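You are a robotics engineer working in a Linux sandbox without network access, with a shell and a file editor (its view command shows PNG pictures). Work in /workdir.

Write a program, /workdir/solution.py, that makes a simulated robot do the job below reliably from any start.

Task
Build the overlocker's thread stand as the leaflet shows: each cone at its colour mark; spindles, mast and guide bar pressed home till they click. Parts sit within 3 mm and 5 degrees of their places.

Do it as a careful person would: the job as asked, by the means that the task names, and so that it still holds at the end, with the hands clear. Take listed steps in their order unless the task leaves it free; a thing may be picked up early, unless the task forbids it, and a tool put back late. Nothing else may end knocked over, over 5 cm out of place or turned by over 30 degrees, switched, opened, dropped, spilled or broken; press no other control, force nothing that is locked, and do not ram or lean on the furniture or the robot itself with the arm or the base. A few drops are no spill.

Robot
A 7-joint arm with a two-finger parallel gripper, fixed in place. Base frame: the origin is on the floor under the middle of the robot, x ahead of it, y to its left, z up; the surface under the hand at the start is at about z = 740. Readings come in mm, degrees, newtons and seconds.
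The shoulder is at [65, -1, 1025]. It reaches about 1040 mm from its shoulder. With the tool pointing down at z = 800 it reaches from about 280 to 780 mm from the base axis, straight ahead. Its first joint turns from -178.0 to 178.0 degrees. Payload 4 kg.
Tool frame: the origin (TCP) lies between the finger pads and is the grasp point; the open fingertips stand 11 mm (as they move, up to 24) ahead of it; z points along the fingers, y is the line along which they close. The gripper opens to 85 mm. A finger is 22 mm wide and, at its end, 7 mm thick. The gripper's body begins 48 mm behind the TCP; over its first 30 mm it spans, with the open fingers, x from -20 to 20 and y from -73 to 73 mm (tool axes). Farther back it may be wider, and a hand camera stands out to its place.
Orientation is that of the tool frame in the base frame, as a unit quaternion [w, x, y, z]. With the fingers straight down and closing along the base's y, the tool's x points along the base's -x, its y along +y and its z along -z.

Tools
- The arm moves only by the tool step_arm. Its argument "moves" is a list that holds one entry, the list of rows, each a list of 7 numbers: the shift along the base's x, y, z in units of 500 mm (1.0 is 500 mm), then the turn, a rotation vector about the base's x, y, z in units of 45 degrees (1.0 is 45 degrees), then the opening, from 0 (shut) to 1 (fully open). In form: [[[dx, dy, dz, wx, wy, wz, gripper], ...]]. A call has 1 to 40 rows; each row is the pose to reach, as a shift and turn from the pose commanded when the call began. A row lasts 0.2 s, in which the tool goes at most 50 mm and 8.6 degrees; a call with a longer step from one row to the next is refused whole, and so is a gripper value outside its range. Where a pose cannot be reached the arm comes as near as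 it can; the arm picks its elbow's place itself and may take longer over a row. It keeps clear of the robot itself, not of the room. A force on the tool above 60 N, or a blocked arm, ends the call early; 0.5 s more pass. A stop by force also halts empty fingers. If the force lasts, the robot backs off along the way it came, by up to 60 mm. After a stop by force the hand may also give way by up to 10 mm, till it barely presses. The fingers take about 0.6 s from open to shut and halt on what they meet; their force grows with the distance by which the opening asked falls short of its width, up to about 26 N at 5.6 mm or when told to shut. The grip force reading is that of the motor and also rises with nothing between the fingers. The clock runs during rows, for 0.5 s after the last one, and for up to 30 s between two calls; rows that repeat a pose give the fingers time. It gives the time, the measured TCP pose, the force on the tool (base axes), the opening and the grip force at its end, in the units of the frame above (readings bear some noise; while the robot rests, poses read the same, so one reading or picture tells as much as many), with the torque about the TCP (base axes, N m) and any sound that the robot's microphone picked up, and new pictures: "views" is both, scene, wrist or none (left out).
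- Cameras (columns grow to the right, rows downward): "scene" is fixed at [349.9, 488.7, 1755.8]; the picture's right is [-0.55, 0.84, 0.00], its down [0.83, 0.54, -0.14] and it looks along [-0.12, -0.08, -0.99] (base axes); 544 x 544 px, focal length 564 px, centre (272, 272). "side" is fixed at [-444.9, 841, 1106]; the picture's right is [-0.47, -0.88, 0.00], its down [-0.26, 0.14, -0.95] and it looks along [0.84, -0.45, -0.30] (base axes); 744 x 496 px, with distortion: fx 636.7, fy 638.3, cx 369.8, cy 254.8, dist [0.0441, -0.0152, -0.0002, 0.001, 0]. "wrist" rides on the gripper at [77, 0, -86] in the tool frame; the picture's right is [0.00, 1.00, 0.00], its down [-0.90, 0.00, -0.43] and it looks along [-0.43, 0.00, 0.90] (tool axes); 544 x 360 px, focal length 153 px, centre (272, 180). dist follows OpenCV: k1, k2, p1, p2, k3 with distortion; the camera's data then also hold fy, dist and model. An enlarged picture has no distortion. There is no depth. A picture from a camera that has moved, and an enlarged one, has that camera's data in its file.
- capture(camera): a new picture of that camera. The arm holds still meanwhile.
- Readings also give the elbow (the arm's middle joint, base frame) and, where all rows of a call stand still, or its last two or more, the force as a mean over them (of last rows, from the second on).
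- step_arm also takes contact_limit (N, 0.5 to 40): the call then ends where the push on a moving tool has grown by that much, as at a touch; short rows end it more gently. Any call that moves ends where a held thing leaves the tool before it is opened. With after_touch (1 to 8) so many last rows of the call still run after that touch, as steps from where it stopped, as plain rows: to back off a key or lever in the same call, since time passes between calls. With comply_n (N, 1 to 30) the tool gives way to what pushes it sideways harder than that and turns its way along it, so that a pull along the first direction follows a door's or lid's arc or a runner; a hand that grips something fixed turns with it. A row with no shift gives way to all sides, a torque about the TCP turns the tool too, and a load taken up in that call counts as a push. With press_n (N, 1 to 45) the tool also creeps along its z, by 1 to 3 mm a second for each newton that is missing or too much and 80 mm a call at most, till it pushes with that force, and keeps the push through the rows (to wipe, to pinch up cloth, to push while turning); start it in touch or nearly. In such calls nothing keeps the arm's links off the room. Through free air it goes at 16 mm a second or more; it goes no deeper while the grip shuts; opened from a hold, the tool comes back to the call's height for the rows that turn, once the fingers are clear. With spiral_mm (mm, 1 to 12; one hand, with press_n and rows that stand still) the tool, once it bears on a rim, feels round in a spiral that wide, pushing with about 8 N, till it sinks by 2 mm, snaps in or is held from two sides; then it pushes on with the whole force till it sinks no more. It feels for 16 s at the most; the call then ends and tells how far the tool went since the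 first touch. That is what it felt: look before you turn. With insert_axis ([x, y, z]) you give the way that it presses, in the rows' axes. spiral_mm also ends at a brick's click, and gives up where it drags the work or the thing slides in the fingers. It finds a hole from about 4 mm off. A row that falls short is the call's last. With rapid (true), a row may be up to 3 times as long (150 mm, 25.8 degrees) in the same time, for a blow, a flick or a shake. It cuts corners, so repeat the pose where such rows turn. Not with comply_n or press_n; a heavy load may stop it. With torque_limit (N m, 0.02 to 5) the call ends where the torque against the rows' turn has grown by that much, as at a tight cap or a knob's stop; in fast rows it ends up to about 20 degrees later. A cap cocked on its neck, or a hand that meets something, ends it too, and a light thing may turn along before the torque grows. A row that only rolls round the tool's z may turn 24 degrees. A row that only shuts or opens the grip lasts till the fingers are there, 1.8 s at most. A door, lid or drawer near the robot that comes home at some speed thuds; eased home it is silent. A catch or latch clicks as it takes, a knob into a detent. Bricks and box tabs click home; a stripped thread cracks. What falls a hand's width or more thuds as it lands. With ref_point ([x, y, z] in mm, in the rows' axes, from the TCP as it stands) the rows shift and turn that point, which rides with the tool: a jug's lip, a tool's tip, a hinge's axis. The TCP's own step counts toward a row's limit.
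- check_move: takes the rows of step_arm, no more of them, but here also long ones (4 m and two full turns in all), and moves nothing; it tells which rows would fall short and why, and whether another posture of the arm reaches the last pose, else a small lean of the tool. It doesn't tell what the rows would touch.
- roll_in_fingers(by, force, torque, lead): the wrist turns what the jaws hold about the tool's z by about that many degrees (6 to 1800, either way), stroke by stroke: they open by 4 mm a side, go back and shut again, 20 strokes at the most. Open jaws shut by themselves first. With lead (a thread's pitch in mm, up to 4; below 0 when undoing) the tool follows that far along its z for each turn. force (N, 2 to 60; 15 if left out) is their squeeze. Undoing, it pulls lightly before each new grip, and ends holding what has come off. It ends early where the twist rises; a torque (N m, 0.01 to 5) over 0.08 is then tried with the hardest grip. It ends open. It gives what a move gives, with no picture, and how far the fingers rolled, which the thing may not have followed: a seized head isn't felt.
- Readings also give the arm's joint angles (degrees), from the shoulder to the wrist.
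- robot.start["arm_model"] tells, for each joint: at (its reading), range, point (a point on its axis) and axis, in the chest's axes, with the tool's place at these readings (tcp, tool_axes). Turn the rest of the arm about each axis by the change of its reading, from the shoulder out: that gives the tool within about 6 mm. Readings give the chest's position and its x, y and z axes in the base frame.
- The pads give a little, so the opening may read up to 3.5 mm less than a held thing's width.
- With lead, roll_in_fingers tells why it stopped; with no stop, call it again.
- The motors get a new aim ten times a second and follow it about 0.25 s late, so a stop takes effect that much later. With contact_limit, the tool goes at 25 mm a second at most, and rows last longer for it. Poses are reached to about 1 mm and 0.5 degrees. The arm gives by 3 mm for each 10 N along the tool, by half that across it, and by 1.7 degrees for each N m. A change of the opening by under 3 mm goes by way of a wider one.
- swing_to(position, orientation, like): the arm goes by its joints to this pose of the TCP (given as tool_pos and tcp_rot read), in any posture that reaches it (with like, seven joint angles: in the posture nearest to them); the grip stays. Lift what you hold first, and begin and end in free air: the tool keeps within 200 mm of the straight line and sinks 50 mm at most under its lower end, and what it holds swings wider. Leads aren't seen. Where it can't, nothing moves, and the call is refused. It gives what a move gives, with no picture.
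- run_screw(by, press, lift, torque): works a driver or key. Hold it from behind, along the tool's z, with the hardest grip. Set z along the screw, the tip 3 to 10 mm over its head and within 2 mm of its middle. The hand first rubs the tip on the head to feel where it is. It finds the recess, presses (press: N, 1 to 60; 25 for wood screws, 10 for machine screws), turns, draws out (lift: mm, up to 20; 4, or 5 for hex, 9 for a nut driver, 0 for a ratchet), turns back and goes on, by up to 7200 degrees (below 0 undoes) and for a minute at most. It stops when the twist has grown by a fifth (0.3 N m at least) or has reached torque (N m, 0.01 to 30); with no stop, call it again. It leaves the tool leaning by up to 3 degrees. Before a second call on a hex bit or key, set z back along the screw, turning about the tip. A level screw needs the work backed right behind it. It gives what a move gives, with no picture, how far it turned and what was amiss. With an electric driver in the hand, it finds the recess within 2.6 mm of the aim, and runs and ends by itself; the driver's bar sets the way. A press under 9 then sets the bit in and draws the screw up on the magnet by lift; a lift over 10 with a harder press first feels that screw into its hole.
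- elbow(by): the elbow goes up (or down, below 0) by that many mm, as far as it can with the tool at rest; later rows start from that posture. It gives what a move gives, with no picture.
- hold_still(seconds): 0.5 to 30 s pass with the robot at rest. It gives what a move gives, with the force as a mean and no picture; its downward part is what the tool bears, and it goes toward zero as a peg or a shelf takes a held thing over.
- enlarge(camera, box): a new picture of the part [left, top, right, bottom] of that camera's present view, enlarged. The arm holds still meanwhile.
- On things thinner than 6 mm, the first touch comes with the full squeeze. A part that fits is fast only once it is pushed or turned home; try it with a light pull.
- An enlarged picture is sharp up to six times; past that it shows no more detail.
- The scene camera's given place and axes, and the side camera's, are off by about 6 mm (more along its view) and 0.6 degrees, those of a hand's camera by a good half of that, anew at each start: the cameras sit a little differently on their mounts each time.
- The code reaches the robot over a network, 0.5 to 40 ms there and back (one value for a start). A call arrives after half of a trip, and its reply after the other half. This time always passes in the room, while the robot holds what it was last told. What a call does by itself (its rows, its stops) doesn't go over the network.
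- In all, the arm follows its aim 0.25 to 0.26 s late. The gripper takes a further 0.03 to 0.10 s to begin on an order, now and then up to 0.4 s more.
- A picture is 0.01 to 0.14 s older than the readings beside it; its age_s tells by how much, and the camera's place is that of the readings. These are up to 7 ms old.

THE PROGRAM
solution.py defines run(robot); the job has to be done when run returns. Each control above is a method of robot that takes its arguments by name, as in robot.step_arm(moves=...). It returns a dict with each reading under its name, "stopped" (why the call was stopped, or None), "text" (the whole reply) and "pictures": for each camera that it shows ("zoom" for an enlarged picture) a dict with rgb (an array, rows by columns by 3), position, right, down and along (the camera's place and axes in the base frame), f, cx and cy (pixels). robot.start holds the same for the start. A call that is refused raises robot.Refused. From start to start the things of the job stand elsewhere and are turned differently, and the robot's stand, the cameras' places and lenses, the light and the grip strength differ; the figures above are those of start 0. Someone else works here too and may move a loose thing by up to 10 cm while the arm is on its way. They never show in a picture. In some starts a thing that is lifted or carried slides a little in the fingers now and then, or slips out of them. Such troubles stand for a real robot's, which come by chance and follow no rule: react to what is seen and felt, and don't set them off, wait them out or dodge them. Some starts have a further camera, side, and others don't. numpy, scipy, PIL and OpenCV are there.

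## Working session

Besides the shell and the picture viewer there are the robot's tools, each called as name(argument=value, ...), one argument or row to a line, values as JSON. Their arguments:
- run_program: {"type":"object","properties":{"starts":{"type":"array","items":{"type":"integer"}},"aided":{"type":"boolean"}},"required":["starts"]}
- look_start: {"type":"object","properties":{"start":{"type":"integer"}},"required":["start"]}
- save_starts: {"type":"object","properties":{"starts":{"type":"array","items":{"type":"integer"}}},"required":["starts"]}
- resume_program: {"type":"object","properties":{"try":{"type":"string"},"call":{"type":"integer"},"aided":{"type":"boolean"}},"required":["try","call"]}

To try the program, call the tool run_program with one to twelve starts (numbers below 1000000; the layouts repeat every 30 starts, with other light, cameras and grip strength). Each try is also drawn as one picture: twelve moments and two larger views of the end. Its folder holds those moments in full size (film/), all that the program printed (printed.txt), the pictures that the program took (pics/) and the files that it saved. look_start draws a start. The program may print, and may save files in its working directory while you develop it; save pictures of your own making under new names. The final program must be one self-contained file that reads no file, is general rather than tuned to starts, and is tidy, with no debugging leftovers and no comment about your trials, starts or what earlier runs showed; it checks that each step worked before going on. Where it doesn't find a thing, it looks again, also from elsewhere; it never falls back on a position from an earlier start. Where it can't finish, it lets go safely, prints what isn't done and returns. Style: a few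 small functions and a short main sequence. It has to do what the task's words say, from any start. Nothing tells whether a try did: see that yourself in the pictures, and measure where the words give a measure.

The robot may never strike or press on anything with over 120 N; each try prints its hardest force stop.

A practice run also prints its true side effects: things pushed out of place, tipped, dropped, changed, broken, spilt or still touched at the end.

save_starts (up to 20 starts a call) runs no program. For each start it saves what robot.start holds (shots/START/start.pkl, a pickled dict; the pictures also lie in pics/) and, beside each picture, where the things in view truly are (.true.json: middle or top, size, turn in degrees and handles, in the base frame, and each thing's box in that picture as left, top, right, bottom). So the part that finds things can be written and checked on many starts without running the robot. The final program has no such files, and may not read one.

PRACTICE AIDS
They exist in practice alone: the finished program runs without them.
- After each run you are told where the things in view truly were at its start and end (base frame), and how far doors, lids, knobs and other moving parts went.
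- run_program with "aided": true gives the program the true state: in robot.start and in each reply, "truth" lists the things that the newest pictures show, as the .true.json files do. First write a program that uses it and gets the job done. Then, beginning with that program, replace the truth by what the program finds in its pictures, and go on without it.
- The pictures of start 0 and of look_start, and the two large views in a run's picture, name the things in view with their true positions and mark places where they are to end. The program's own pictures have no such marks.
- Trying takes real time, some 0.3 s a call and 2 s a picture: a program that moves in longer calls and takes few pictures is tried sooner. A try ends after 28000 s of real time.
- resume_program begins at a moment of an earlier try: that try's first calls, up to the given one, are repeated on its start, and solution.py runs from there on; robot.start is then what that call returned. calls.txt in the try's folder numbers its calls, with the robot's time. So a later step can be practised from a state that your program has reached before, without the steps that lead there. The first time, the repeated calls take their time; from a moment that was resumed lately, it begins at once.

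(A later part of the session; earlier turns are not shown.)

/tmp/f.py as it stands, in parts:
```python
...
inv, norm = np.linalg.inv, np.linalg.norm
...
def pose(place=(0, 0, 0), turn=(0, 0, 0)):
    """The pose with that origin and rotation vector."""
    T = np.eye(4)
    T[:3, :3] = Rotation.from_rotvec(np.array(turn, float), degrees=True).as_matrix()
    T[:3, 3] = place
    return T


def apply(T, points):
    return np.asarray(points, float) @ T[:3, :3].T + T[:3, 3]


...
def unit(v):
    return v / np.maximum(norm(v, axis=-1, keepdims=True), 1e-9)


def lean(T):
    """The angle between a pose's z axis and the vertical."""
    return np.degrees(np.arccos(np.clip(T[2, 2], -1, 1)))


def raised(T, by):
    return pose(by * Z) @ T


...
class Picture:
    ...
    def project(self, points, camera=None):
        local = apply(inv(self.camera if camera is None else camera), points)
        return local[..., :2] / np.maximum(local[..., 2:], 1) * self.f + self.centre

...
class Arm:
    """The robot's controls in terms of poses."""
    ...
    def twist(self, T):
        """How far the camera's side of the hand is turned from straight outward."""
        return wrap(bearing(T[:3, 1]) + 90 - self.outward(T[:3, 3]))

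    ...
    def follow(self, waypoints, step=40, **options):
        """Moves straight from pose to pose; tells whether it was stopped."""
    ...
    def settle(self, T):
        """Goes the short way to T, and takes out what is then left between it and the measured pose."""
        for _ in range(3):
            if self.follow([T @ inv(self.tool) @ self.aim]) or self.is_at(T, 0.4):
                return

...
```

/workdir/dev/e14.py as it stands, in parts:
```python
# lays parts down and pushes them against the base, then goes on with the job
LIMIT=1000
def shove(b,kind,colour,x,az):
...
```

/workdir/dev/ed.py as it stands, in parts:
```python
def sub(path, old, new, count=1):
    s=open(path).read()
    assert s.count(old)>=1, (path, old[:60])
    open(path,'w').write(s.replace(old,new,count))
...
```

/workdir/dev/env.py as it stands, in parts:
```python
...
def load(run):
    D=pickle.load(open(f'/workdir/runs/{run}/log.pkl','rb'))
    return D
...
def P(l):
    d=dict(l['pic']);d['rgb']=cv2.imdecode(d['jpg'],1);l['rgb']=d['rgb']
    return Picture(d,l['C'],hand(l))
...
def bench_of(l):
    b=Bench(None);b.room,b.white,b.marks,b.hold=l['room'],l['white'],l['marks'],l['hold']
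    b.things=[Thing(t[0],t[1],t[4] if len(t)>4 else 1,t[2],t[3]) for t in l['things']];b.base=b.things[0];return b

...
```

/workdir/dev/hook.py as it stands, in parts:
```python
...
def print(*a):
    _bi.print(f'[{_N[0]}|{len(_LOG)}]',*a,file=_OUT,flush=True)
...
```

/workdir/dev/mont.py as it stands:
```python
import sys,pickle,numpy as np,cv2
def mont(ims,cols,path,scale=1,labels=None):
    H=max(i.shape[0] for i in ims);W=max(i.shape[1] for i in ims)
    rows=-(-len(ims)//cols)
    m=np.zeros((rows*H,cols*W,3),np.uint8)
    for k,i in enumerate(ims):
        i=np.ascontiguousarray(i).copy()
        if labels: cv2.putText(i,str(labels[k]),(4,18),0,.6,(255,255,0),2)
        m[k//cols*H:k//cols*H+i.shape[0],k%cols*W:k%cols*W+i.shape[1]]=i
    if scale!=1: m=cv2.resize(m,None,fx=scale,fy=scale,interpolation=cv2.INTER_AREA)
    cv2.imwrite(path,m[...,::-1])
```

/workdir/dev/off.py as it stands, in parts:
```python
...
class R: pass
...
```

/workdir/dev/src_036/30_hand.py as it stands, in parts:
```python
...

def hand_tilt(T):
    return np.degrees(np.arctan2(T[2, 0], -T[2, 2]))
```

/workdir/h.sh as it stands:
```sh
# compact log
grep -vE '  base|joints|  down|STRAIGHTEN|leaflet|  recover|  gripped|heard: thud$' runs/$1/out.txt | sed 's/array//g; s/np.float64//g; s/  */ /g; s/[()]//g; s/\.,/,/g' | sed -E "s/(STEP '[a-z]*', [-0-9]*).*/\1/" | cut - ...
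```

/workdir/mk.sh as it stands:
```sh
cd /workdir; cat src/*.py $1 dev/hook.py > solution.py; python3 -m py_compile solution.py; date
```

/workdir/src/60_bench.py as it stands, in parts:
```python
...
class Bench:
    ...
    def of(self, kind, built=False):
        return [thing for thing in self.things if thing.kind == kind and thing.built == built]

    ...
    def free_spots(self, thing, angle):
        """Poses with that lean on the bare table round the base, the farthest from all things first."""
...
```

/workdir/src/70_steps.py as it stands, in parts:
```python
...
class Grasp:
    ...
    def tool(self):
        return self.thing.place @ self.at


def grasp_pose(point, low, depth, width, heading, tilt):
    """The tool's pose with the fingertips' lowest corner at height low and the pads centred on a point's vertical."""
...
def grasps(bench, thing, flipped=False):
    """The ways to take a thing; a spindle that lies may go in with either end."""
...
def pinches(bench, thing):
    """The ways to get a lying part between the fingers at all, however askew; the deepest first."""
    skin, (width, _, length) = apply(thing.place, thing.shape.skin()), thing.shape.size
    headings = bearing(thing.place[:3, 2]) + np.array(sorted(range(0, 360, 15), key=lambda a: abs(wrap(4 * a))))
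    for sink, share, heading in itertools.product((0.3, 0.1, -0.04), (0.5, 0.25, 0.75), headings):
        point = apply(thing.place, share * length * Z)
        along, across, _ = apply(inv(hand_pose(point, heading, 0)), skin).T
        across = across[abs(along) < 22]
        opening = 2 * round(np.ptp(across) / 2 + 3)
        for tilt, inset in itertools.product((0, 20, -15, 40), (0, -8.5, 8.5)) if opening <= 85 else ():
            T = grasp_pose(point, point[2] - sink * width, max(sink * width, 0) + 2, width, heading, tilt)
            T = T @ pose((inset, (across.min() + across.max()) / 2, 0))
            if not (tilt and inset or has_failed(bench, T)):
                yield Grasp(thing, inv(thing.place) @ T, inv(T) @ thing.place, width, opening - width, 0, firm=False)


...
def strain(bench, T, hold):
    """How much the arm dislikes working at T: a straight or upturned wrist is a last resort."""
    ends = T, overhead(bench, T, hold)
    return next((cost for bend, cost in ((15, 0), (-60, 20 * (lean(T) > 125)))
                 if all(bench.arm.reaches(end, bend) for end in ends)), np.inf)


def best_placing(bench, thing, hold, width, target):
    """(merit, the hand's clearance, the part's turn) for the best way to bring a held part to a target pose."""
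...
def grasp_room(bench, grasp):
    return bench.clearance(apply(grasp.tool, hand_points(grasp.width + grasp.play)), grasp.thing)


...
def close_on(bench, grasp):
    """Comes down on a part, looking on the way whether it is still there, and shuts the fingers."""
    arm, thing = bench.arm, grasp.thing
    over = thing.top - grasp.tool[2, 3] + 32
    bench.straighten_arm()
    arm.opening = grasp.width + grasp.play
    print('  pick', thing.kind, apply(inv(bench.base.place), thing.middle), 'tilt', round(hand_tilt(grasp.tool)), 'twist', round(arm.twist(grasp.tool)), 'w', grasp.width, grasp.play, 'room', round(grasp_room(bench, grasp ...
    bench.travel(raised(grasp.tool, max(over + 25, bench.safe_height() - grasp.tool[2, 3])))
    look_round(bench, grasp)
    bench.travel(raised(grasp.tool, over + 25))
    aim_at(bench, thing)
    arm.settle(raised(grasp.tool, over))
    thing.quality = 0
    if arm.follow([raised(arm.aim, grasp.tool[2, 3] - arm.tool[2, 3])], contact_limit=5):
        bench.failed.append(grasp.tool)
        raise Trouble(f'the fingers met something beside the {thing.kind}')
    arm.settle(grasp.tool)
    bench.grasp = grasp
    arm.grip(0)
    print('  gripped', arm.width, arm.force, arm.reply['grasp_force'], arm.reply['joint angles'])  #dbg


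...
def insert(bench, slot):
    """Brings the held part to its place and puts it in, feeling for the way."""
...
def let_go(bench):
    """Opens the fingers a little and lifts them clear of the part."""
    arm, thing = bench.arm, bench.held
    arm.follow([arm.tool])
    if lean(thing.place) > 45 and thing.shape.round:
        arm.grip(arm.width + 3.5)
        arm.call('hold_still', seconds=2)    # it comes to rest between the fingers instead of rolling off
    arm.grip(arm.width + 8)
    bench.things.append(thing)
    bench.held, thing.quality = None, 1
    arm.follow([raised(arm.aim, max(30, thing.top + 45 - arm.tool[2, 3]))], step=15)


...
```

```bash
cd /workdir; for r in 038_start9 038_start22 038_start7; do echo == $r; grep -E 'DROP|DRAG|dragged|ASIDE|TROUBLE|SLID|built|Stopped|Error|examine' runs/$r/out.txt | sed 's/array//g; s/  */ /g' | cut -c1-150 | head -45; done
```

```text
== 038_start9
[86|21] DROP none spindle
[112|26] DROP none spindle
[300|63] DROP at adapter [(([ 44., -90., 16.]), 106)]
[305|63] DROP laid adapter [(([ 39., -65., 16.]), 106)]
[315|67] examine [ 39.9 -63.82 16.44] 105.6 -35 0.81 True
[349|75] DROP failed the fingers met something beside the adapter
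[359|79] examine [ 39.93 -64.15 16.44] 105.6 -34 0.81 True
[406|87] DROP at adapter [(([ 18., -88., 16.]), 106)]
[411|87] DROP laid adapter [(([ 15., -66., 16.]), 106)]
[419|91] examine [ 14.87 -64.95 15.87] 105.6 -49 0.81 True
[419|91] DRAG adapter None [ -3.85 -81.5 21.79] 106 -49
[431|93] dragged [ 0.65 -100.74 27.79] 34.0 [-0.9 0.4 -0.5] None
[444|97] examine [ 12.14 -95.83 17.01] 106.0 -34 0.84 True
[444|97] ASIDE adapter None [-306.42 -207.29 9.5 ] 30 89
[478|104] examine [-312.46 -212.99 18.07] 0.1 29 1.0 True
[504|110] Stopped: end of test. Not done: cone, cone, cone, cone, mast, bar
== 038_start22
[78|21] DROP none spindle
[123|28] DROP at spindle [(([115., -66., 4.]), 90)]
[128|28] DROP laid spindle [(([114., -51., 4.]), 90)]
[138|32] examine [112.78 -51.08 4.37] 86.8 9 0.56 True
[138|32] examine [105.58 -36.45 27.17] 101.3 177 0.36 False
[146|35] examine [112.77 -50.99 4.35] 91.1 -171 0.58 True
[168|45] examine [113.21 -51.36 4.92] 88.9 9 0.6 True
[172|47] DRAG spindle None [156.57 -74.49 4.92] 90 -171
[183|49] TROUBLE the fingers are empty
[193|53] examine [113.06 -51.18 4.5 ] 90.7 -171 0.62 True
[193|53] DRAG spindle None [156.94 -74.69 4.92] 90 -171
[205|55] TROUBLE the fingers are empty
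[215|59] examine [114.04 -50.79 5.6 ] 85.6 9 0.6 True
[239|71] examine [114.13 -51.05 5.1 ] 88.8 9 0.59 True
[247|74] DRAG spindle None [ 69.62 -85.66 4.92] 90 9
[259|76] TROUBLE the fingers are empty
[269|80] examine [114.43 -50.81 5.64] 92.0 -171 0.6 True
[295|92] examine [114.11 -51.02 4.42] 90.5 -171 0.59 True
[301|95] DRAG spindle None [142.72 -74.22 4.92] 90 -171
[313|97] TROUBLE the fingers are empty
[323|101] examine [114.53 -50.85 4.69] 90.4 -171 0.64 True
[323|101] DRAG spindle None [142.72 -74.13 4.92] 90 -171
[335|103] TROUBLE the fingers are empty
[345|107] examine [114.83 -50.85 4.62] 91.5 -171 0.6 True
[371|119] DRAG spindle None [143.38 -73.94 4.92] 90 -171
[382|121] TROUBLE the fingers are empty
[392|125] examine [115.17 -50.55 5.47] 85.7 10 0.6 True
[412|134] examine [115.56 -49.58 7.63] 87.8 8 0.54 True
[418|137] DRAG spindle None [ 70.67 -85.04 4.92] 90 9
[426|139] TROUBLE the fingers met something beside the spindle
[436|143] examine [114.83 -50.87 3.71] 90.7 -171 0.64 True
[466|155] examine [114.93 -50.52 6.31] 93.6 -171 0.54 True
[472|158] TROUBLE the hand has no room to take the spindle
[474|158] Stopped: the hand has no room to take the spindle. Not done: spindle, pad, pad, pad, pad, adapter, adapter, adapter, adapter, cone, cone, co
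== 038_start7
[85|23] DROP failed the spindle is no longer where it was
[120|31] DROP failed the spindle is no longer where it was
[317|69] DROP at adapter [(([-86., -88., 16.]), 106)]
[322|69] DROP laid adapter [(([-90., -65., 16.]), 106)]
[334|73] examine [-90.74 -65.05 16.56] 105.7 -39 0.87 True
[389|81] DROP failed the fingers met something beside the adapter
[401|85] examine [-91.02 -65.22 17.01] 105.6 -39 0.85 True
[441|93] DROP failed the fingers met something beside the adapter
[453|97] examine [-91.23 -64.99 16.98] 106.1 -38 0.86 True
[453|97] ASIDE adapter None [-293.04 -207.88 21.79] 106 -88
[461|99] TROUBLE the fingers met something beside the adapter
[473|103] examine [-91.54 -65.13 15.7 ] 105.7 -37 0.67 True
[473|103] ASIDE adapter None [-293.04 -207.88 21.79] 106 -88
[481|105] TROUBLE the fingers met something beside the adapter
[493|109] examine [-91.91 -65.2 16.29] 105.8 -35 0.88 True
[493|109] ASIDE adapter None [-293.04 -207.88 21.79] 106 -88
[508|112] hold [-2.21 -1.04 2.85] [ 0.22 -0.5 -0.25] 0.93 0.93 33.9 SLID
[526|115] examine [-290.28 -223.98 16.3 ] 102.3 -88 0.8 True
[526|115] ASIDE adapter None [-292.06 -232.71 9.5 ] 30 92
[559|122] examine [-294.6 -240.2 16.82] 0.1 -79 0.78 True
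[588|128] Stopped: end of test. Not done: cone, cone, cone, cone, mast, bar
```

```bash
cd /workdir; cat dev/env.py dev/show.py; W=170 sh h.sh 038_start22 | grep -A7 'DRAG' | head -24;  W=170 sh h.sh 038_start7 | grep -B3 'met something' | head -30; W=170 sh h.sh 038_start9 | grep -B3 'met something' | head
```

```text
import sys,glob,time,json;sys.path.insert(0,'/workdir/dev')
from mont import *
for f in sorted(glob.glob('/workdir/src/[1-8]*.py')): exec(compile(open(f).read(),f,'exec'))
np.set_printoptions(precision=2,suppress=True,linewidth=160)
def draw(im,pic,shape,T,col=(0,255,255),s=1):
    p,t=shape.outline(apply(inv(T),pic.camera[:3,3]));p=apply(T,p);p=p[pic.shows(p)]
    for u,v in pic.project(p)*s: cv2.circle(im,(int((u-.5)*16),int((v-.5)*16)),12,col,-1,cv2.LINE_AA,4)
def hand(l): return [(l['tool'],*b) for b in hand_boxes(l['width']-2.5)[:-3]]
def load(run):
    D=pickle.load(open(f'/workdir/runs/{run}/log.pkl','rb'))
    return D
def mount_of(D):
    s=D['start'];T=pose(s['tool_pos']);T[:3,:3]=Rotation.from_quat(np.roll(s['tcp_rot'],-1)).as_matrix()
    return inv(T)@camera_pose(s['pictures']['wrist'])
def calib(D):
    b=[t for t in D['start']['truth'] if 'base' in t['name']][0]
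    B=pose([*b['centre'][:2],740],b['yaw']*Z)
    pics=[Picture(l['pic'],screens=hand(l)) for l in D['log'] if l['tag']=='cal']
    model=lambda x,p:(p.given@pose(x[:3],x[3:6]),B@pose(x[6:9],x[9]*Z))
    x,q,s=fit(pics,SHAPES['base'],model,[4,4,8,.5,.5,.5,10,10,2,2],8)
    return pose(x[:3],x[3:6]),model(x,pics[0])[1],x,q,s
def P(l):
    d=dict(l['pic']);d['rgb']=cv2.imdecode(d['jpg'],1);l['rgb']=d['rgb']
    return Picture(d,l['C'],hand(l))
def overlay(l):
    p=P(l);im=l['rgb'].copy()
    if l['held']: draw(im,p,SHAPES[l['held']],l['tool']@l['hold'],(255,0,255))
    return im

def bench_of(l):
    b=Bench(None);b.room,b.white,b.marks,b.hold=l['room'],l['white'],l['marks'],l['hold']
    b.things=[Thing(t[0],t[1],t[4] if len(t)>4 else 1,t[2],t[3]) for t in l['things']];b.base=b.things[0];return b

def bench_near(L,i):
    while not L[i]['things']: i-=1
    return bench_of(L[i])
from env import *
run=sys.argv[1];D=load(run);L=D['log'];idx=[int(a) for a in sys.argv[2:]]
mont([overlay(L[i]) for i in idx],3 if len(idx)>4 else 2,'/workdir/pics/show.png',labels=[f"{i} {L[i]['tag']}" for i in idx])
[172|47] DRAG spindle None [156.57 -74.49 4.92] 90 -171
[172|47] pick spindle [112.8 -51.13 4.92] tilt 0 twist -10 w 10.0 70.0 room 4
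[176|49] aim spindle 0.6 [-0.2 -0.94 0. ]
[183|49] TROUBLE the fingers are empty
[185|49] STEP 'spindle', 124
[187|50] suspects [[113, -51, 6.], 90, 0.65, [-38, -8, 28.], 85, 0.42]
[193|53] examine [113.06 -51.18 4.5 ] 90.7 -171 0.62 True
[193|53] resting 0.62 0.97 [113.15 -51.21 4.92] 0.9
[193|53] DRAG spindle None [156.94 -74.69 4.92] 90 -171
[193|53] pick spindle [113.15 -51.21 4.92] tilt 0 twist -10 w 10.0 70.0 room 4
[197|55] aim spindle 0.63 [-0.3 -0.63 0. ]
[205|55] TROUBLE the fingers are empty
[207|55] STEP 'spindle', 124
[209|56] suspects [[114, -51, 7.], 90, 0.62, [-44, -9, 29.], 87, 0.41]
[215|59] examine [114.04 -50.79 5.6 ] 85.6 9 0.6 True
[215|59] resting 0.55 0.97 [114.49 -51.14 4.92] 3.5
--
[247|74] DRAG spindle None [ 69.62 -85.66 4.92] 90 9
[247|74] pick spindle [114.49 -51.14 4.92] tilt 0 twist -10 w 10.0 70.0 room 4
[251|76] aim spindle 0.64 [0.68 1.07 0. ]
[259|76] TROUBLE the fingers are empty
[261|76] STEP 'spindle', 124
[263|77] suspects [[114, -51, 7.], 90, 0.68, [-47, -8, 29.], 88, 0.41]
[269|80] examine [114.43 -50.81 5.64] 92.0 -171 0.6 True
[381|79] seat [-0.16 -0.88 -0.24] 0.1 0.86
[381|79] pick adapter [-90.98 -65.22 17.11] tilt 2 twist 119 w 34.0 7 room 4
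[385|81] aim adapter 0.99 [-0.19 0.95 0. ]
[389|81] DROP failed the fingers met something beside the adapter
--
[433|91] seat [-0.32 0.49 -0.03] 0.1 0.85
[433|91] pick adapter [-91.03 -64.92 17.11] tilt 10 twist 119 w 34.0 7 room 4
[437|93] aim adapter 1.0 [-0.62 0.66 0. ]
[441|93] DROP failed the fingers met something beside the adapter
--
[453|97] ASIDE adapter None [-293.04 -207.88 21.79] 106 -88
[453|97] pick adapter [-91.2 -65.01 17.11] tilt 10 twist 120 w 34.0 7 room 4
[457|99] aim adapter 0.98 [-0.48 -0.04 0. ]
[461|99] TROUBLE the fingers met something beside the adapter
--
[473|103] ASIDE adapter None [-293.04 -207.88 21.79] 106 -88
[473|103] pick adapter [-92.09 -64.8 17.11] tilt 10 twist 122 w 34.0 7 room 5
[477|105] aim adapter 1.0 [-0.12 -0.05 0. ]
[481|105] TROUBLE the fingers met something beside the adapter
[342|73] seat [-0.4 -0.19 0.07] 0.2 0.86
[342|73] pick adapter [ 40.34 -63.17 17.11] tilt -2 twist -52 w 34.0 7 room 4
[346|75] aim adapter 0.96 [ 0.34 -0.03 0. ]
[349|75] DROP failed the fingers met something beside the adapter
```

```bash
cd /workdir; cat > /tmp/p2.py <<'EOF'
import sys; sys.path.insert(0,'dev')
from ed import *
S='src/70_steps.py'
sub(S,'''        opening = 2 * round(np.ptp(across) / 2 + 3)
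        for tilt, inset in itertools.product((0, 20, -15, 40), (0, -8.5, 8.5)) if opening <= 85 else ():
            T = grasp_pose(point, point[2] - sink * width, max(sink * width, 0) + 2, width, heading, tilt)
''','''        span = 2 * round(np.ptp(across) / 2)
        for tilt, inset in itertools.product((0, 20, -15, 40), (0, -8.5, 8.5)) if span < 80 else ():
            T = grasp_pose(point, point[2] - sink * width, max(sink * width, 0) + 2, span, heading, tilt)
''')
sub(S,"inv(T) @ thing.place, width, opening - width, 0, firm=False)","inv(T) @ thing.place, span, 6, 0, firm=False)")
sub(S,'''    arm.settle(raised(grasp.tool, over))
    thing.quality = 0
    if arm.follow([raised(arm.aim, grasp.tool[2, 3] - arm.tool[2, 3])], contact_limit=5):''','''    arm.settle(drawn_up(grasp.tool, over))
    thing.quality = 0
    if arm.follow([pose((grasp.tool - arm.tool)[:3, 3]) @ arm.aim], contact_limit=5):''')
sub(S,"arm.follow([raised(arm.aim, max(30, thing.top + 45 - arm.tool[2, 3]))], step=15)","arm.follow([drawn_up(arm.aim, max(30, thing.top + 45 - arm.tool[2, 3]))], step=15)")
sub('src/30_hand.py','''def hand_tilt(T):''','''def drawn_up(T, by):
    """A tool pose raised that far in the plane of its finger pads."""
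    return pose(by * unit(Z - T[2, 1] * T[:3, 1])) @ T


def hand_tilt(T):''')
EOF
python3 /tmp/p2.py; cd dev; cat > t35.py <<'EOF'
from off import *
D=load('038_start22');L=D['log'];b=bench_of(L[47]);r=R();r.start=D['start'];b.arm=Arm(r)
t=b.of('spindle')[0];t.astray=True;print(apply(inv(b.base.place),t.middle),lean(t.place),[(o.kind,apply(inv(b.base.place),o.middle).round()) for o in b.things if norm(o.middle-t.middle)<150])
for g in grasps(b,t):
    if g.width>50: print(round(hand_tilt(g.tool)),round(b.arm.twist(g.tool)),g.play,round(grasp_room(b,g),1),strain(b,g.tool,g.hold),[tuple(np.round(best_placing(b,t,g.hold,g.width,s),1)[1:2]) for s in b.free_spots(t,90)[:4]]) if grasp_room(b,g)>0 else 0
EOF
python3 t35.py | sed 's/np.float64//g'; python3 show.py 038_start22 48 52
```

```text
[112.8  -51.13   4.92] 89.99999999999999 [('base', array([ 0.,  0., 12.])), ('spindle', array([50.,  0., 49.])), ('adapter', array([  34., -103.,   17.])), ('adapter', array([-31., -90.,  17.])), ('cone', array([250., -66.,  54.])), ('spindle', array([113., -51.,   5.]))]
-10 5 11.0 0.3 0 [(np.int64(-99),), ((10.0),), ((7.0),), ((10.0),)]
-2 5 11.0 1.9 0 [(np.int64(-99),), ((10.3),), ((8.0),), ((10.8),)]
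-2 5 7 2.1 0 [(np.int64(-99),), ((10.3),), ((8.0),), ((10.8),)]
-2 5 11.0 0.4 0 [(np.int64(-99),), ((11.4),), ((7.9),), ((11.4),)]
2 -175 11.0 1.9 inf [((11.0),), (np.int64(-99),), ((11.0),), ((10.4),)]
2 -175 7 2.1 inf [((11.0),), (np.int64(-99),), ((11.0),), ((10.4),)]
2 -175 11.0 0.4 inf [((9.5),), (np.int64(-99),), ((9.5),), ((9.5),)]
10 -175 11.0 0.3 inf [((11.4),), (np.int64(-99),), ((11.4),), ((10.3),)]
```

View /workdir/pics/show.png

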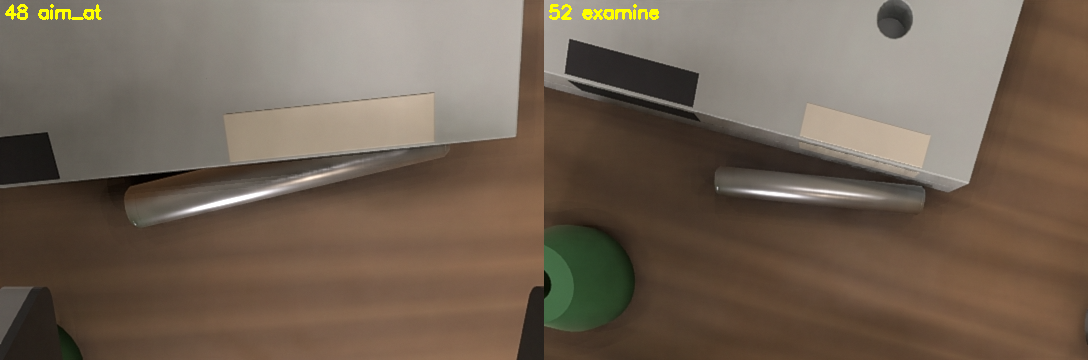

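```bash
cd /workdir; sed -i 's/LIMIT=1000/LIMIT=620/' dev/e14.py; sh mk.sh dev/e14.py
```

```text
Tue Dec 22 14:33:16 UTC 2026
```

run_program(
  starts=[22,7],
  aided=true,
)

```text
start 22: the program ran to its end; ended at 898 s after 551 calls; force stops 0; side effects: none; picture: runs/039_start22/film.png
truly, at the start (base frame, mm): thread stand base middle [387.0, 554.0, 752.0], turned -44.0 degrees; felt pad middle [36.0, 631.0, 744.0], turned 40.0 degrees; cone adapter middle [341.0, 456.0, 757.0], turned 79.0 degrees; yellow thread cone middle [521.0, 332.0, 794.0], turned 134.0 degrees; felt pad middle [103.0, 559.0, 744.0], turned -125.0 degrees; cone adapter middle [303.0, 511.0, 757.0], turned -109.0 degrees; red thread cone middle [233.0, 784.0, 794.0], turned 53.0 degrees; felt pad middle [107.0, 700.0, 744.0], turned 128.0 degrees; cone adapter middle [364.0, 287.0, 757.0], turned -128.0 degrees; black thread cone middle [218.0, 685.0, 794.0], turned 154.0 degrees; felt pad middle [152.0, 627.0, 744.0], turned 116.0 degrees; cone adapter middle [223.0, 569.0, 757.0], turned 155.0 degrees; white thread cone middle [671.0, 394.0, 794.0], turned -176.0 degrees; spindle middle [415.0, 258.0, 781.0], turned 135.0 degrees; spindle middle [449.0, 292.0, 781.0], turned 135.0 degrees; spindle middle [449.0, 224.0, 781.0], turned 135.0 degrees
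truly, at the end (base frame, mm): thread stand base middle [387.0, 554.0, 752.0], turned -44.0 degrees; felt pad middle [424.0, 520.0, 768.0], turned 137.0 degrees; cone adapter middle [477.0, 468.0, 789.0], turned 168.0 degrees; yellow thread cone middle [521.0, 332.0, 794.0], turned 134.0 degrees; felt pad middle [476.0, 468.0, 768.0], turned -135.0 degrees; cone adapter middle [352.0, 589.0, 789.0], turned -143.0 degrees; red thread cone middle [233.0, 784.0, 794.0], turned 53.0 degrees; felt pad middle [298.0, 640.0, 768.0], turned 131.0 degrees; cone adapter middle [423.0, 520.0, 789.0], turned -65.0 degrees; black thread cone middle [218.0, 685.0, 794.0], turned 154.0 degrees; felt pad middle [352.0, 589.0, 768.0], turned 36.0 degrees; cone adapter middle [299.0, 640.0, 789.0], turned 141.0 degrees; white thread cone middle [671.0, 394.0, 794.0], turned -176.0 degrees; spindle middle [423.0, 519.0, 789.0], turned 144.0 degrees; spindle middle [298.0, 641.0, 789.0], turned 143.0 degrees; spindle middle [476.0, 468.0, 789.0], turned 150.0 degrees

start 7: the program ran to its end; ended at 1095 s after 621 calls; force stops 0; side effects: none; picture: runs/039_start7/film.png
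truly, at the start (base frame, mm): thread stand base middle [449.0, 571.0, 752.0], turned -47.0 degrees; felt pad middle [87.0, 629.0, 744.0], turned 78.0 degrees; cone adapter middle [303.0, 574.0, 757.0], turned 130.0 degrees; yellow thread cone middle [595.0, 332.0, 794.0], turned -126.0 degrees; felt pad middle [174.0, 579.0, 744.0], turned 111.0 degrees; cone adapter middle [413.0, 456.0, 757.0], turned 106.0 degrees; red thread cone middle [246.0, 737.0, 794.0], turned 156.0 degrees; felt pad middle [160.0, 682.0, 744.0], turned 128.0 degrees; cone adapter middle [421.0, 252.0, 757.0], turned -10.0 degrees; black thread cone middle [319.0, 812.0, 794.0], turned -135.0 degrees; felt pad middle [250.0, 620.0, 744.0], turned 141.0 degrees; cone adapter middle [481.0, 381.0, 757.0], turned -109.0 degrees; white thread cone middle [609.0, 432.0, 794.0], turned 154.0 degrees; spindle middle [486.0, 258.0, 781.0], turned 135.0 degrees; spindle middle [520.0, 292.0, 781.0], turned 135.0 degrees; spindle middle [520.0, 224.0, 781.0], turned 135.0 degrees
truly, at the end (base frame, mm): thread stand base middle [450.0, 571.0, 752.0], turned -47.0 degrees; felt pad middle [416.0, 608.0, 768.0], turned 65.0 degrees; cone adapter middle [331.0, 603.0, 756.0], turned -5.0 degrees; yellow thread cone middle [595.0, 332.0, 794.0], turned -126.0 degrees; felt pad middle [366.0, 663.0, 768.0], turned 62.0 degrees; cone adapter middle [415.0, 607.0, 789.0], turned 87.0 degrees; red thread cone middle [246.0, 737.0, 794.0], turned 156.0 degrees; felt pad middle [483.0, 536.0, 768.0], turned 73.0 degrees; cone adapter middle [483.0, 534.0, 789.0], turned 132.0 degrees; black thread cone middle [319.0, 812.0, 794.0], turned -135.0 degrees; felt pad middle [534.0, 481.0, 768.0], turned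 35.0 degrees; cone adapter middle [366.0, 662.0, 789.0], turned -109.0 degrees; white thread cone middle [609.0, 432.0, 794.0], turned 154.0 degrees; spindle middle [365.0, 662.0, 789.0], turned 144.0 degrees; spindle middle [416.0, 608.0, 789.0], turned 145.0 degrees; spindle middle [534.0, 480.0, 789.0], turned 75.0 degrees
CRASH olution.py", line 477, in call
    return getattr(self.robot, control)(**arguments)
           ~~~~~~~~~~~~~~~~~~~~~~~~~~~~^^^^^^^^^^^^^
  File "solution.py", line 1822, in g
    if _N[0]>LIMIT: raise RuntimeError('watchdog')
                    ^^^^^^^^^^^^^^^^^^^^^^^^^^^^^^
RuntimeError: watchdog
```

```bash
cd /workdir; for r in 039_start22 039_start7; do echo == $r; grep -E 'DROP|DRAG|dragged|ASIDE|TROUBLE|SLID|built|Stopped|Error|examine|w 34' runs/$r/out.txt | sed 's/array//g; s/  */ /g' | cut -c1-130 | head -60; done
```

```text
== 039_start22
[80|21] DROP none spindle
[110|28] DROP failed the spindle is no longer where it was
[217|48] TROUBLE the fingers are empty
[231|52] examine [103.07 -87.1 3.48] 0.6 -154 0.99 True
[332|72] DROP at adapter [(([51., 2., 27.]), 180), (([-99., -88., 15.]), 106)]
[342|76] examine [-99.06 -89. 15.74] 106.0 -133 0.9 True
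[389|84] DROP at adapter [(([51., 2., 27.]), 180), (([ 64., -72., 15.]), 106)]
[397|88] examine [ 63.27 -72.82 16.22] 105.3 144 0.9 True
[424|94] pick adapter [ 64.54 -73.39 17.11] tilt -2 twist 135 w 34.0 14 room 5
[444|96] DROP at adapter [(([51., 2., 27.]), 180), (([109., -75., 15.]), 106)]
[454|100] examine [108.75 -76.35 15.61] 105.5 25 0.83 True
[454|100] ASIDE adapter None [-303.87 -186.45 21.79] 106 -91
[454|100] pick adapter [109. -76.27 17.11] tilt -2 twist 21 w 34.0 14 room 9
[488|107] examine [-302.8 -203.44 16.04] 105.4 -91 0.89 True
[488|107] ASIDE adapter None [-304.25 -211.29 9.5 ] 30 89
[521|114] examine [-307.18 -214.63 16.26] 0.3 130 0.92 True
[550|120] Stopped: end of test. Not done: cone, cone, cone, cone, mast, bar
== 039_start7
[22|8] TROUBLE the arm was stopped on its way
[114|27] DROP at spindle [(([-24., -71., 5.]), 90)]
[119|27] DROP laid spindle [(([-23., -57., 5.]), 90)]
[131|31] examine [-24.43 -57.34 5.6 ] 89.4 171 0.73 True
[179|38] DROP at spindle [(([ 5., -71., 5.]), 90)]
[191|42] examine [ 4.07 -71.34 5.29] 89.9 -168 0.7 True
[387|79] DROP at adapter [(([-21., -89., 16.]), 106)]
[392|79] DROP laid adapter [(([-24., -65., 16.]), 106)]
[404|83] examine [-25.09 -65.11 16.62] 105.3 -40 0.87 True
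[451|91] DROP at adapter [(([-106., -84., 16.]), 106), (([-24., -65., 16.]), 106)]
[456|91] DROP laid adapter [(([-111., -65., 16.]), 106), (([-24., -65., 16.]), 106)]
[468|95] examine [-111.22 -64.58 16.98] 105.8 -37 0.84 True
[468|95] ASIDE adapter None [-293.86 -206.59 21.79] 106 -88
[468|95] pick adapter [-25.68 -64.85 17.11] tilt -2 twist -57 w 34.0 7 room 4
[500|101] examine [-293.03 -222.46 17.41] 106.1 -88 0.81 True
[500|101] ASIDE adapter None [-186.43 -202.78 21.79] 106 -88
[500|101] pick adapter [-111.29 -64.59 17.11] tilt 25 twist -61 w 34.0 14 room 3
[532|108] examine [-182.43 -220.51 16.3 ] 105.7 -90 0.87 True
[532|108] ASIDE adapter None [-292.98 -231.41 9.5 ] 30 92
[563|115] examine [-293.49 -239.81 17.87] 0.1 -17 0.97 True
[606|123] DROP at adapter [(([-98., -89., 16.]), 106)]
[611|123] DROP laid adapter [(([-103., -66., 16.]), 106)]
[619|127] examine [-103.25 -65.33 16.84] 105.3 -37 0.84 True
[619|127] ASIDE adapter None [-292.88 -208.11 21.79] 106 -88
[621|127] pick adapter [-103.34 -65.45 17.11] tilt -2 twist -60 w 34.0 14 room 3
 if _N[0]>LIMIT: raise RuntimeError('watchdog')
RuntimeError: watchdog
```

```bash
cd /workdir; head -8 runs/039_start7/out.txt | cut -c1-260; sed -n 18,26p runs/039_start7/calls.txt | cut -c1-200; grep -B3 'no longer' runs/039_start22/out.txt runs/038_start7/out.txt | cut -c1-170; cd dev; python3 show.py 039_start22 49 50 51 53
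```

```text
[11|4]   STRAIGHTEN [89.6, 67.3, 54.7, 40.0, -24.1, 83.5, -82.5]
[15|5]   leaflet 0.34311572
[22|8]      !! step_arm stopped in row 2: the arm was blocked (arm near the robot's body); the commanded pose is now the measured one
[22|8] TROUBLE the arm was stopped on its way
[22|8]   recover 85.2 [-259.7  -254.91  253.44] stopped in row 2: the arm was blocked (arm near the robot's body); the commanded pose is now the measured one
[36|14] STEP ('spindle', -124, None) ad ad ad ad ba bl co1 co0 co2 co3 ma pa pa pa pa sp sp sp sp
[36|14]   pick spindle [ 254.92 -185.3    41.  ] tilt 15 twist 0 w 10 14 room 13
[40|16]   aim spindle 0.78 [-0.22 -0.05  0.  ]
18 39.1 s step_arm
19 39.2 s enlarge
20 43.7 s step_arm
21 43.8 s enlarge
22 46.5 s step_arm
23 47.4 s step_arm
24 48.4 s step_arm
25 51.7 s step_arm
26 51.8 s enlarge
runs/039_start22/out.txt-[103|26]   down [50.06  0.05 11.88] [-1.   0.  -1.5]
runs/039_start22/out.txt-[106|26]   pick spindle [ 274.96 -193.22   41.  ] tilt 50 twist -76 w 10 14 room 45
runs/039_start22/out.txt-[110|28]   aim spindle 0 [0. 0. 0.]
runs/039_start22/out.txt:[110|28] DROP failed the spindle is no longer where it was
--
runs/038_start7/out.txt-[78|21]   press 3 [-49.86  -0.06  12.06] [ 0.1 -0.7  4.5]
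runs/038_start7/out.txt-[81|21]   pick spindle [ 301.49 -185.93   41.  ] tilt 50 twist -76 w 10 14 room 13
runs/038_start7/out.txt-[85|23]   aim spindle 0 [0. 0. 0.]
runs/038_start7/out.txt:[85|23] DROP failed the spindle is no longer where it was
--
runs/038_start7/out.txt-[113|29]   press 2 [49.73 -0.12 12.41] [-2.4 -2.3  3.7]
runs/038_start7/out.txt-[116|29]   pick spindle [ 300.37 -135.56   41.  ] tilt 45 twist -61 w 10 14 room 13
runs/038_start7/out.txt-[120|31]   aim spindle 0 [0. 0. 0.]
runs/038_start7/out.txt:[120|31] DROP failed the spindle is no longer where it was
```

View /workdir/pics/show.png

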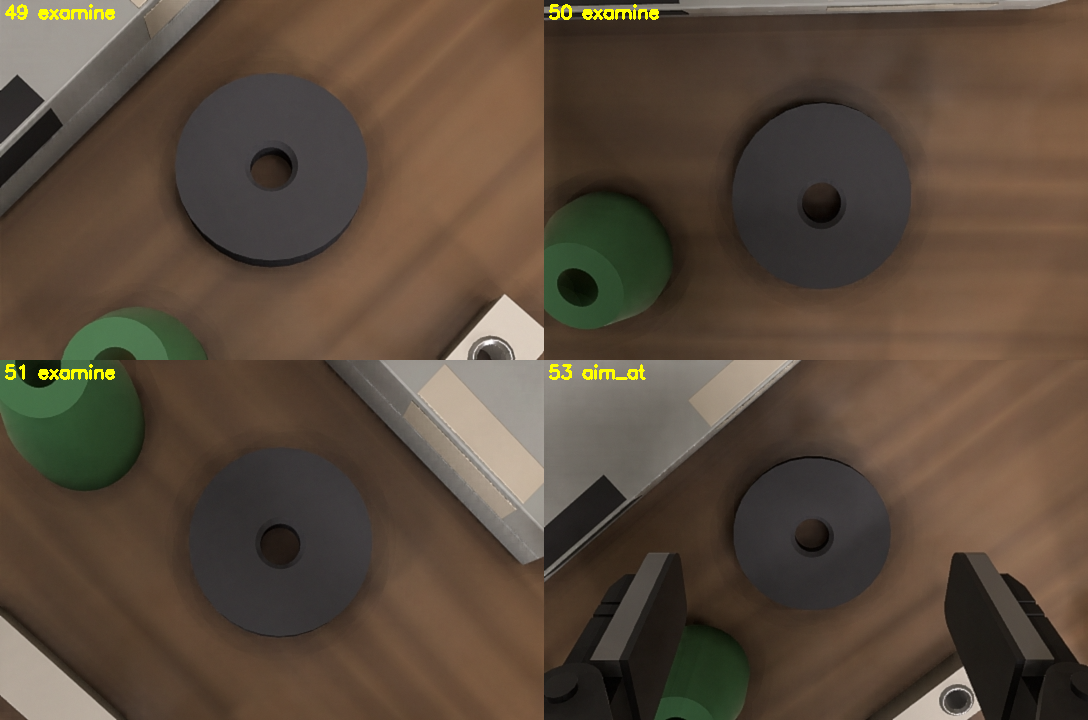

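```bash
cd /workdir; grep -l "near the robot's body" runs/*/out.txt; grep -h "near the robot's body" runs/*/out.txt | grep '!!' | cut -c1-110; cd dev; cat > t36.py <<'EOF'
from env import *
D=load('039_start22');L=D['log'];ims=[];lab=[]
for i,l in enumerate(L[:70]):
    if l['tag'] in('aim_at',) and i>36 or i in (50,):
        p=P(l);pads=[t for t in l['things'] if t[0]=='pad' and not t[3]]
        if i==50: c=apply(L[53]['things'][0][1],(103,-87,8))
        elif pads: c=apply(min(pads,key=lambda t:norm((t[1]-l['tool'])[:2,3]))[1],8*Z)
        else: continue
        u,v=p.project(c[None])[0].astype(int);ims.append(cv2.resize(l['rgb'][max(v-40,0):v+40,max(u-60,0):u+60],(360,240),interpolation=cv2.INTER_CUBIC));lab.append(str(i))
mont([np.clip(im*1.8,0,255).astype('uint8') for im in ims],3,'/workdir/pics/show.png',labels=lab)
EOF
python3 t36.py
```

```text
runs/019_start7/out.txt
runs/028_start39/out.txt
runs/030_start39/out.txt
runs/038_start7/out.txt
runs/039_start7/out.txt
[20|7]      !! step_arm stopped in row 2: the arm was blocked (arm near the robot's body); the commanded pose 
[2|0]      !! swing_to stopped: the arm was blocked (arm near the robot's body); the commanded pose is now the
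[2|0]      !! swing_to stopped: the arm was blocked (arm near the robot's body); the commanded pose is now the
[522|113]      !! step_arm stopped in row 1: the arm was blocked (arm near the robot's body); the commanded po
[22|8]      !! step_arm stopped in row 2: the arm was blocked (arm near the robot's body); the commanded pose 
[496|99]      !! step_arm stopped in row 1: the arm was blocked (arm near the robot's body); the commanded pos
```

View /workdir/pics/show.png

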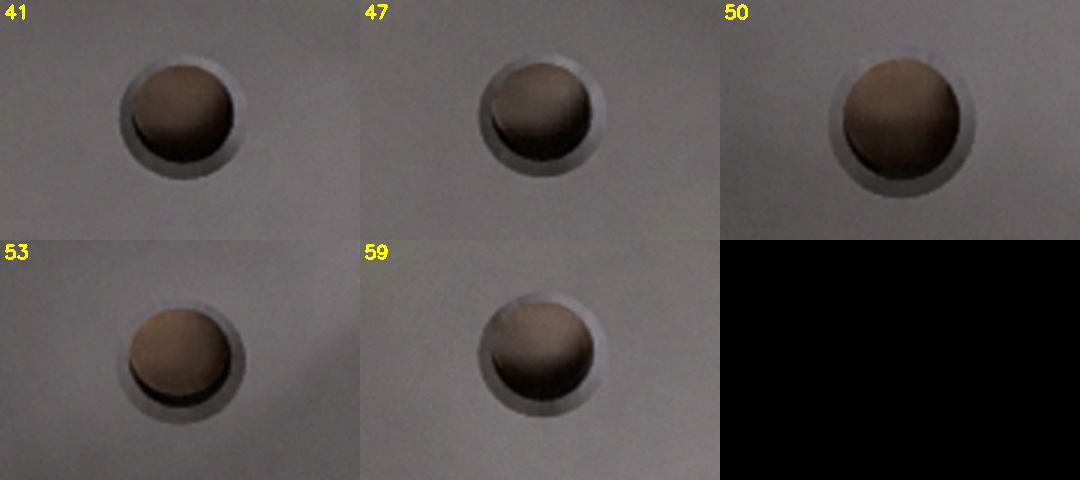

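```bash
cd /workdir; grep -h -A1 -B1 "near the robot's body" runs/019_start7/out.txt runs/038_start7/out.txt runs/028_start39/out.txt| cut -c1-250; ls runs/039_start7 runs/039_start7/film; cd dev; cat > t37.py <<'EOF'
from env import *
for run,idx in (('039_start7',(6,7,8,97,98,99)),('038_start7',(6,7,8,111,112,113))):
  D=load(run);L=D['log'];print(D['start']['chest position'])
  class R: start=D['start']
  a=Arm(R)
  for i in idx: T=L[i]['tool'];print(i,L[i]['tag'],L[i]['call'],T[:3,3],round(hand_tilt(T)),round(a.twist(T)))
EOF
python3 t37.py
```

```text
[15|6]   STRAIGHTEN [95.2, 52.4, 35.0, 43.4, -17.4, 72.1, -29.0]
[20|7]      !! step_arm stopped in row 2: the arm was blocked (arm near the robot's body); the commanded pose is now the measured one
[20|7] TROUBLE the arm was stopped on its way
[20|7]   recover 85.2 [-258.74 -255.02  254.15] stopped in row 2: the arm was blocked (arm near the robot's body); the commanded pose is now the measured one
[32|12]   pick spindle [ 255.56 -184.46   41.  ] tilt 15 twist 0 w 10 14 room 13
--
[521|113]   suspects [(array([-291., -224.,   15.]), 105, 0.66)]
[522|113]      !! step_arm stopped in row 1: the arm was blocked (arm near the robot's body); the commanded pose is now the measured one
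[526|115]   examine [-290.28 -223.98   16.3 ] 102.3 -88 0.8 True
--
[2|0]      !! swing_to stopped: the arm was blocked (arm near the robot's body); the commanded pose is now the measured one
[11|4]   STRAIGHTEN [109.2, 60.8, 57.9, 62.2, -23.3, 75.5, -83.8]
runs/039_start7:
calls.txt
film
film.png
log.pkl
out.txt
pics
printed.txt
solution.py

runs/039_start7/film:
00_0s.png
01_34s.png
02_71s.png
03_111s.png
04_159s.png
05_235s.png
06_384s.png
07_532s.png
08_697s.png
09_817s.png
10_961s.png
11_1095s.png
[0.0, -0.0, 1025.0]
6 scan 19 [203.4 710.  984. ] 20 -34
7 scan 21 [ 83.3 591.  993.2] 15 -43
8 scan 26 [393.2 520.5 993.3] 15 -12
97 measure_hold 483 [ 79.2 637.  818.3] -1 -133
98 scan 495 [ 19.  570.2 992.8] 15 -49
99 examine 498 [ 55.9 604.9 850.7] -5 -45
[0.0, -0.0, 1025.0]
6 scan 19 [202.6 709.7 984.5] 20 -33
7 scan 21 [ 83.4 589.9 993.8] 15 -42
8 scan 23 [267.6 391.6 993.3] 15 -17
111 measure_hold 508 [ 77.5 635.1 817.5] -1 -133
112 scan 521 [ 19.5 568.1 993.9] 15 -49
113 examine 524 [ 56.3 603.1 849.1] -5 -45
```

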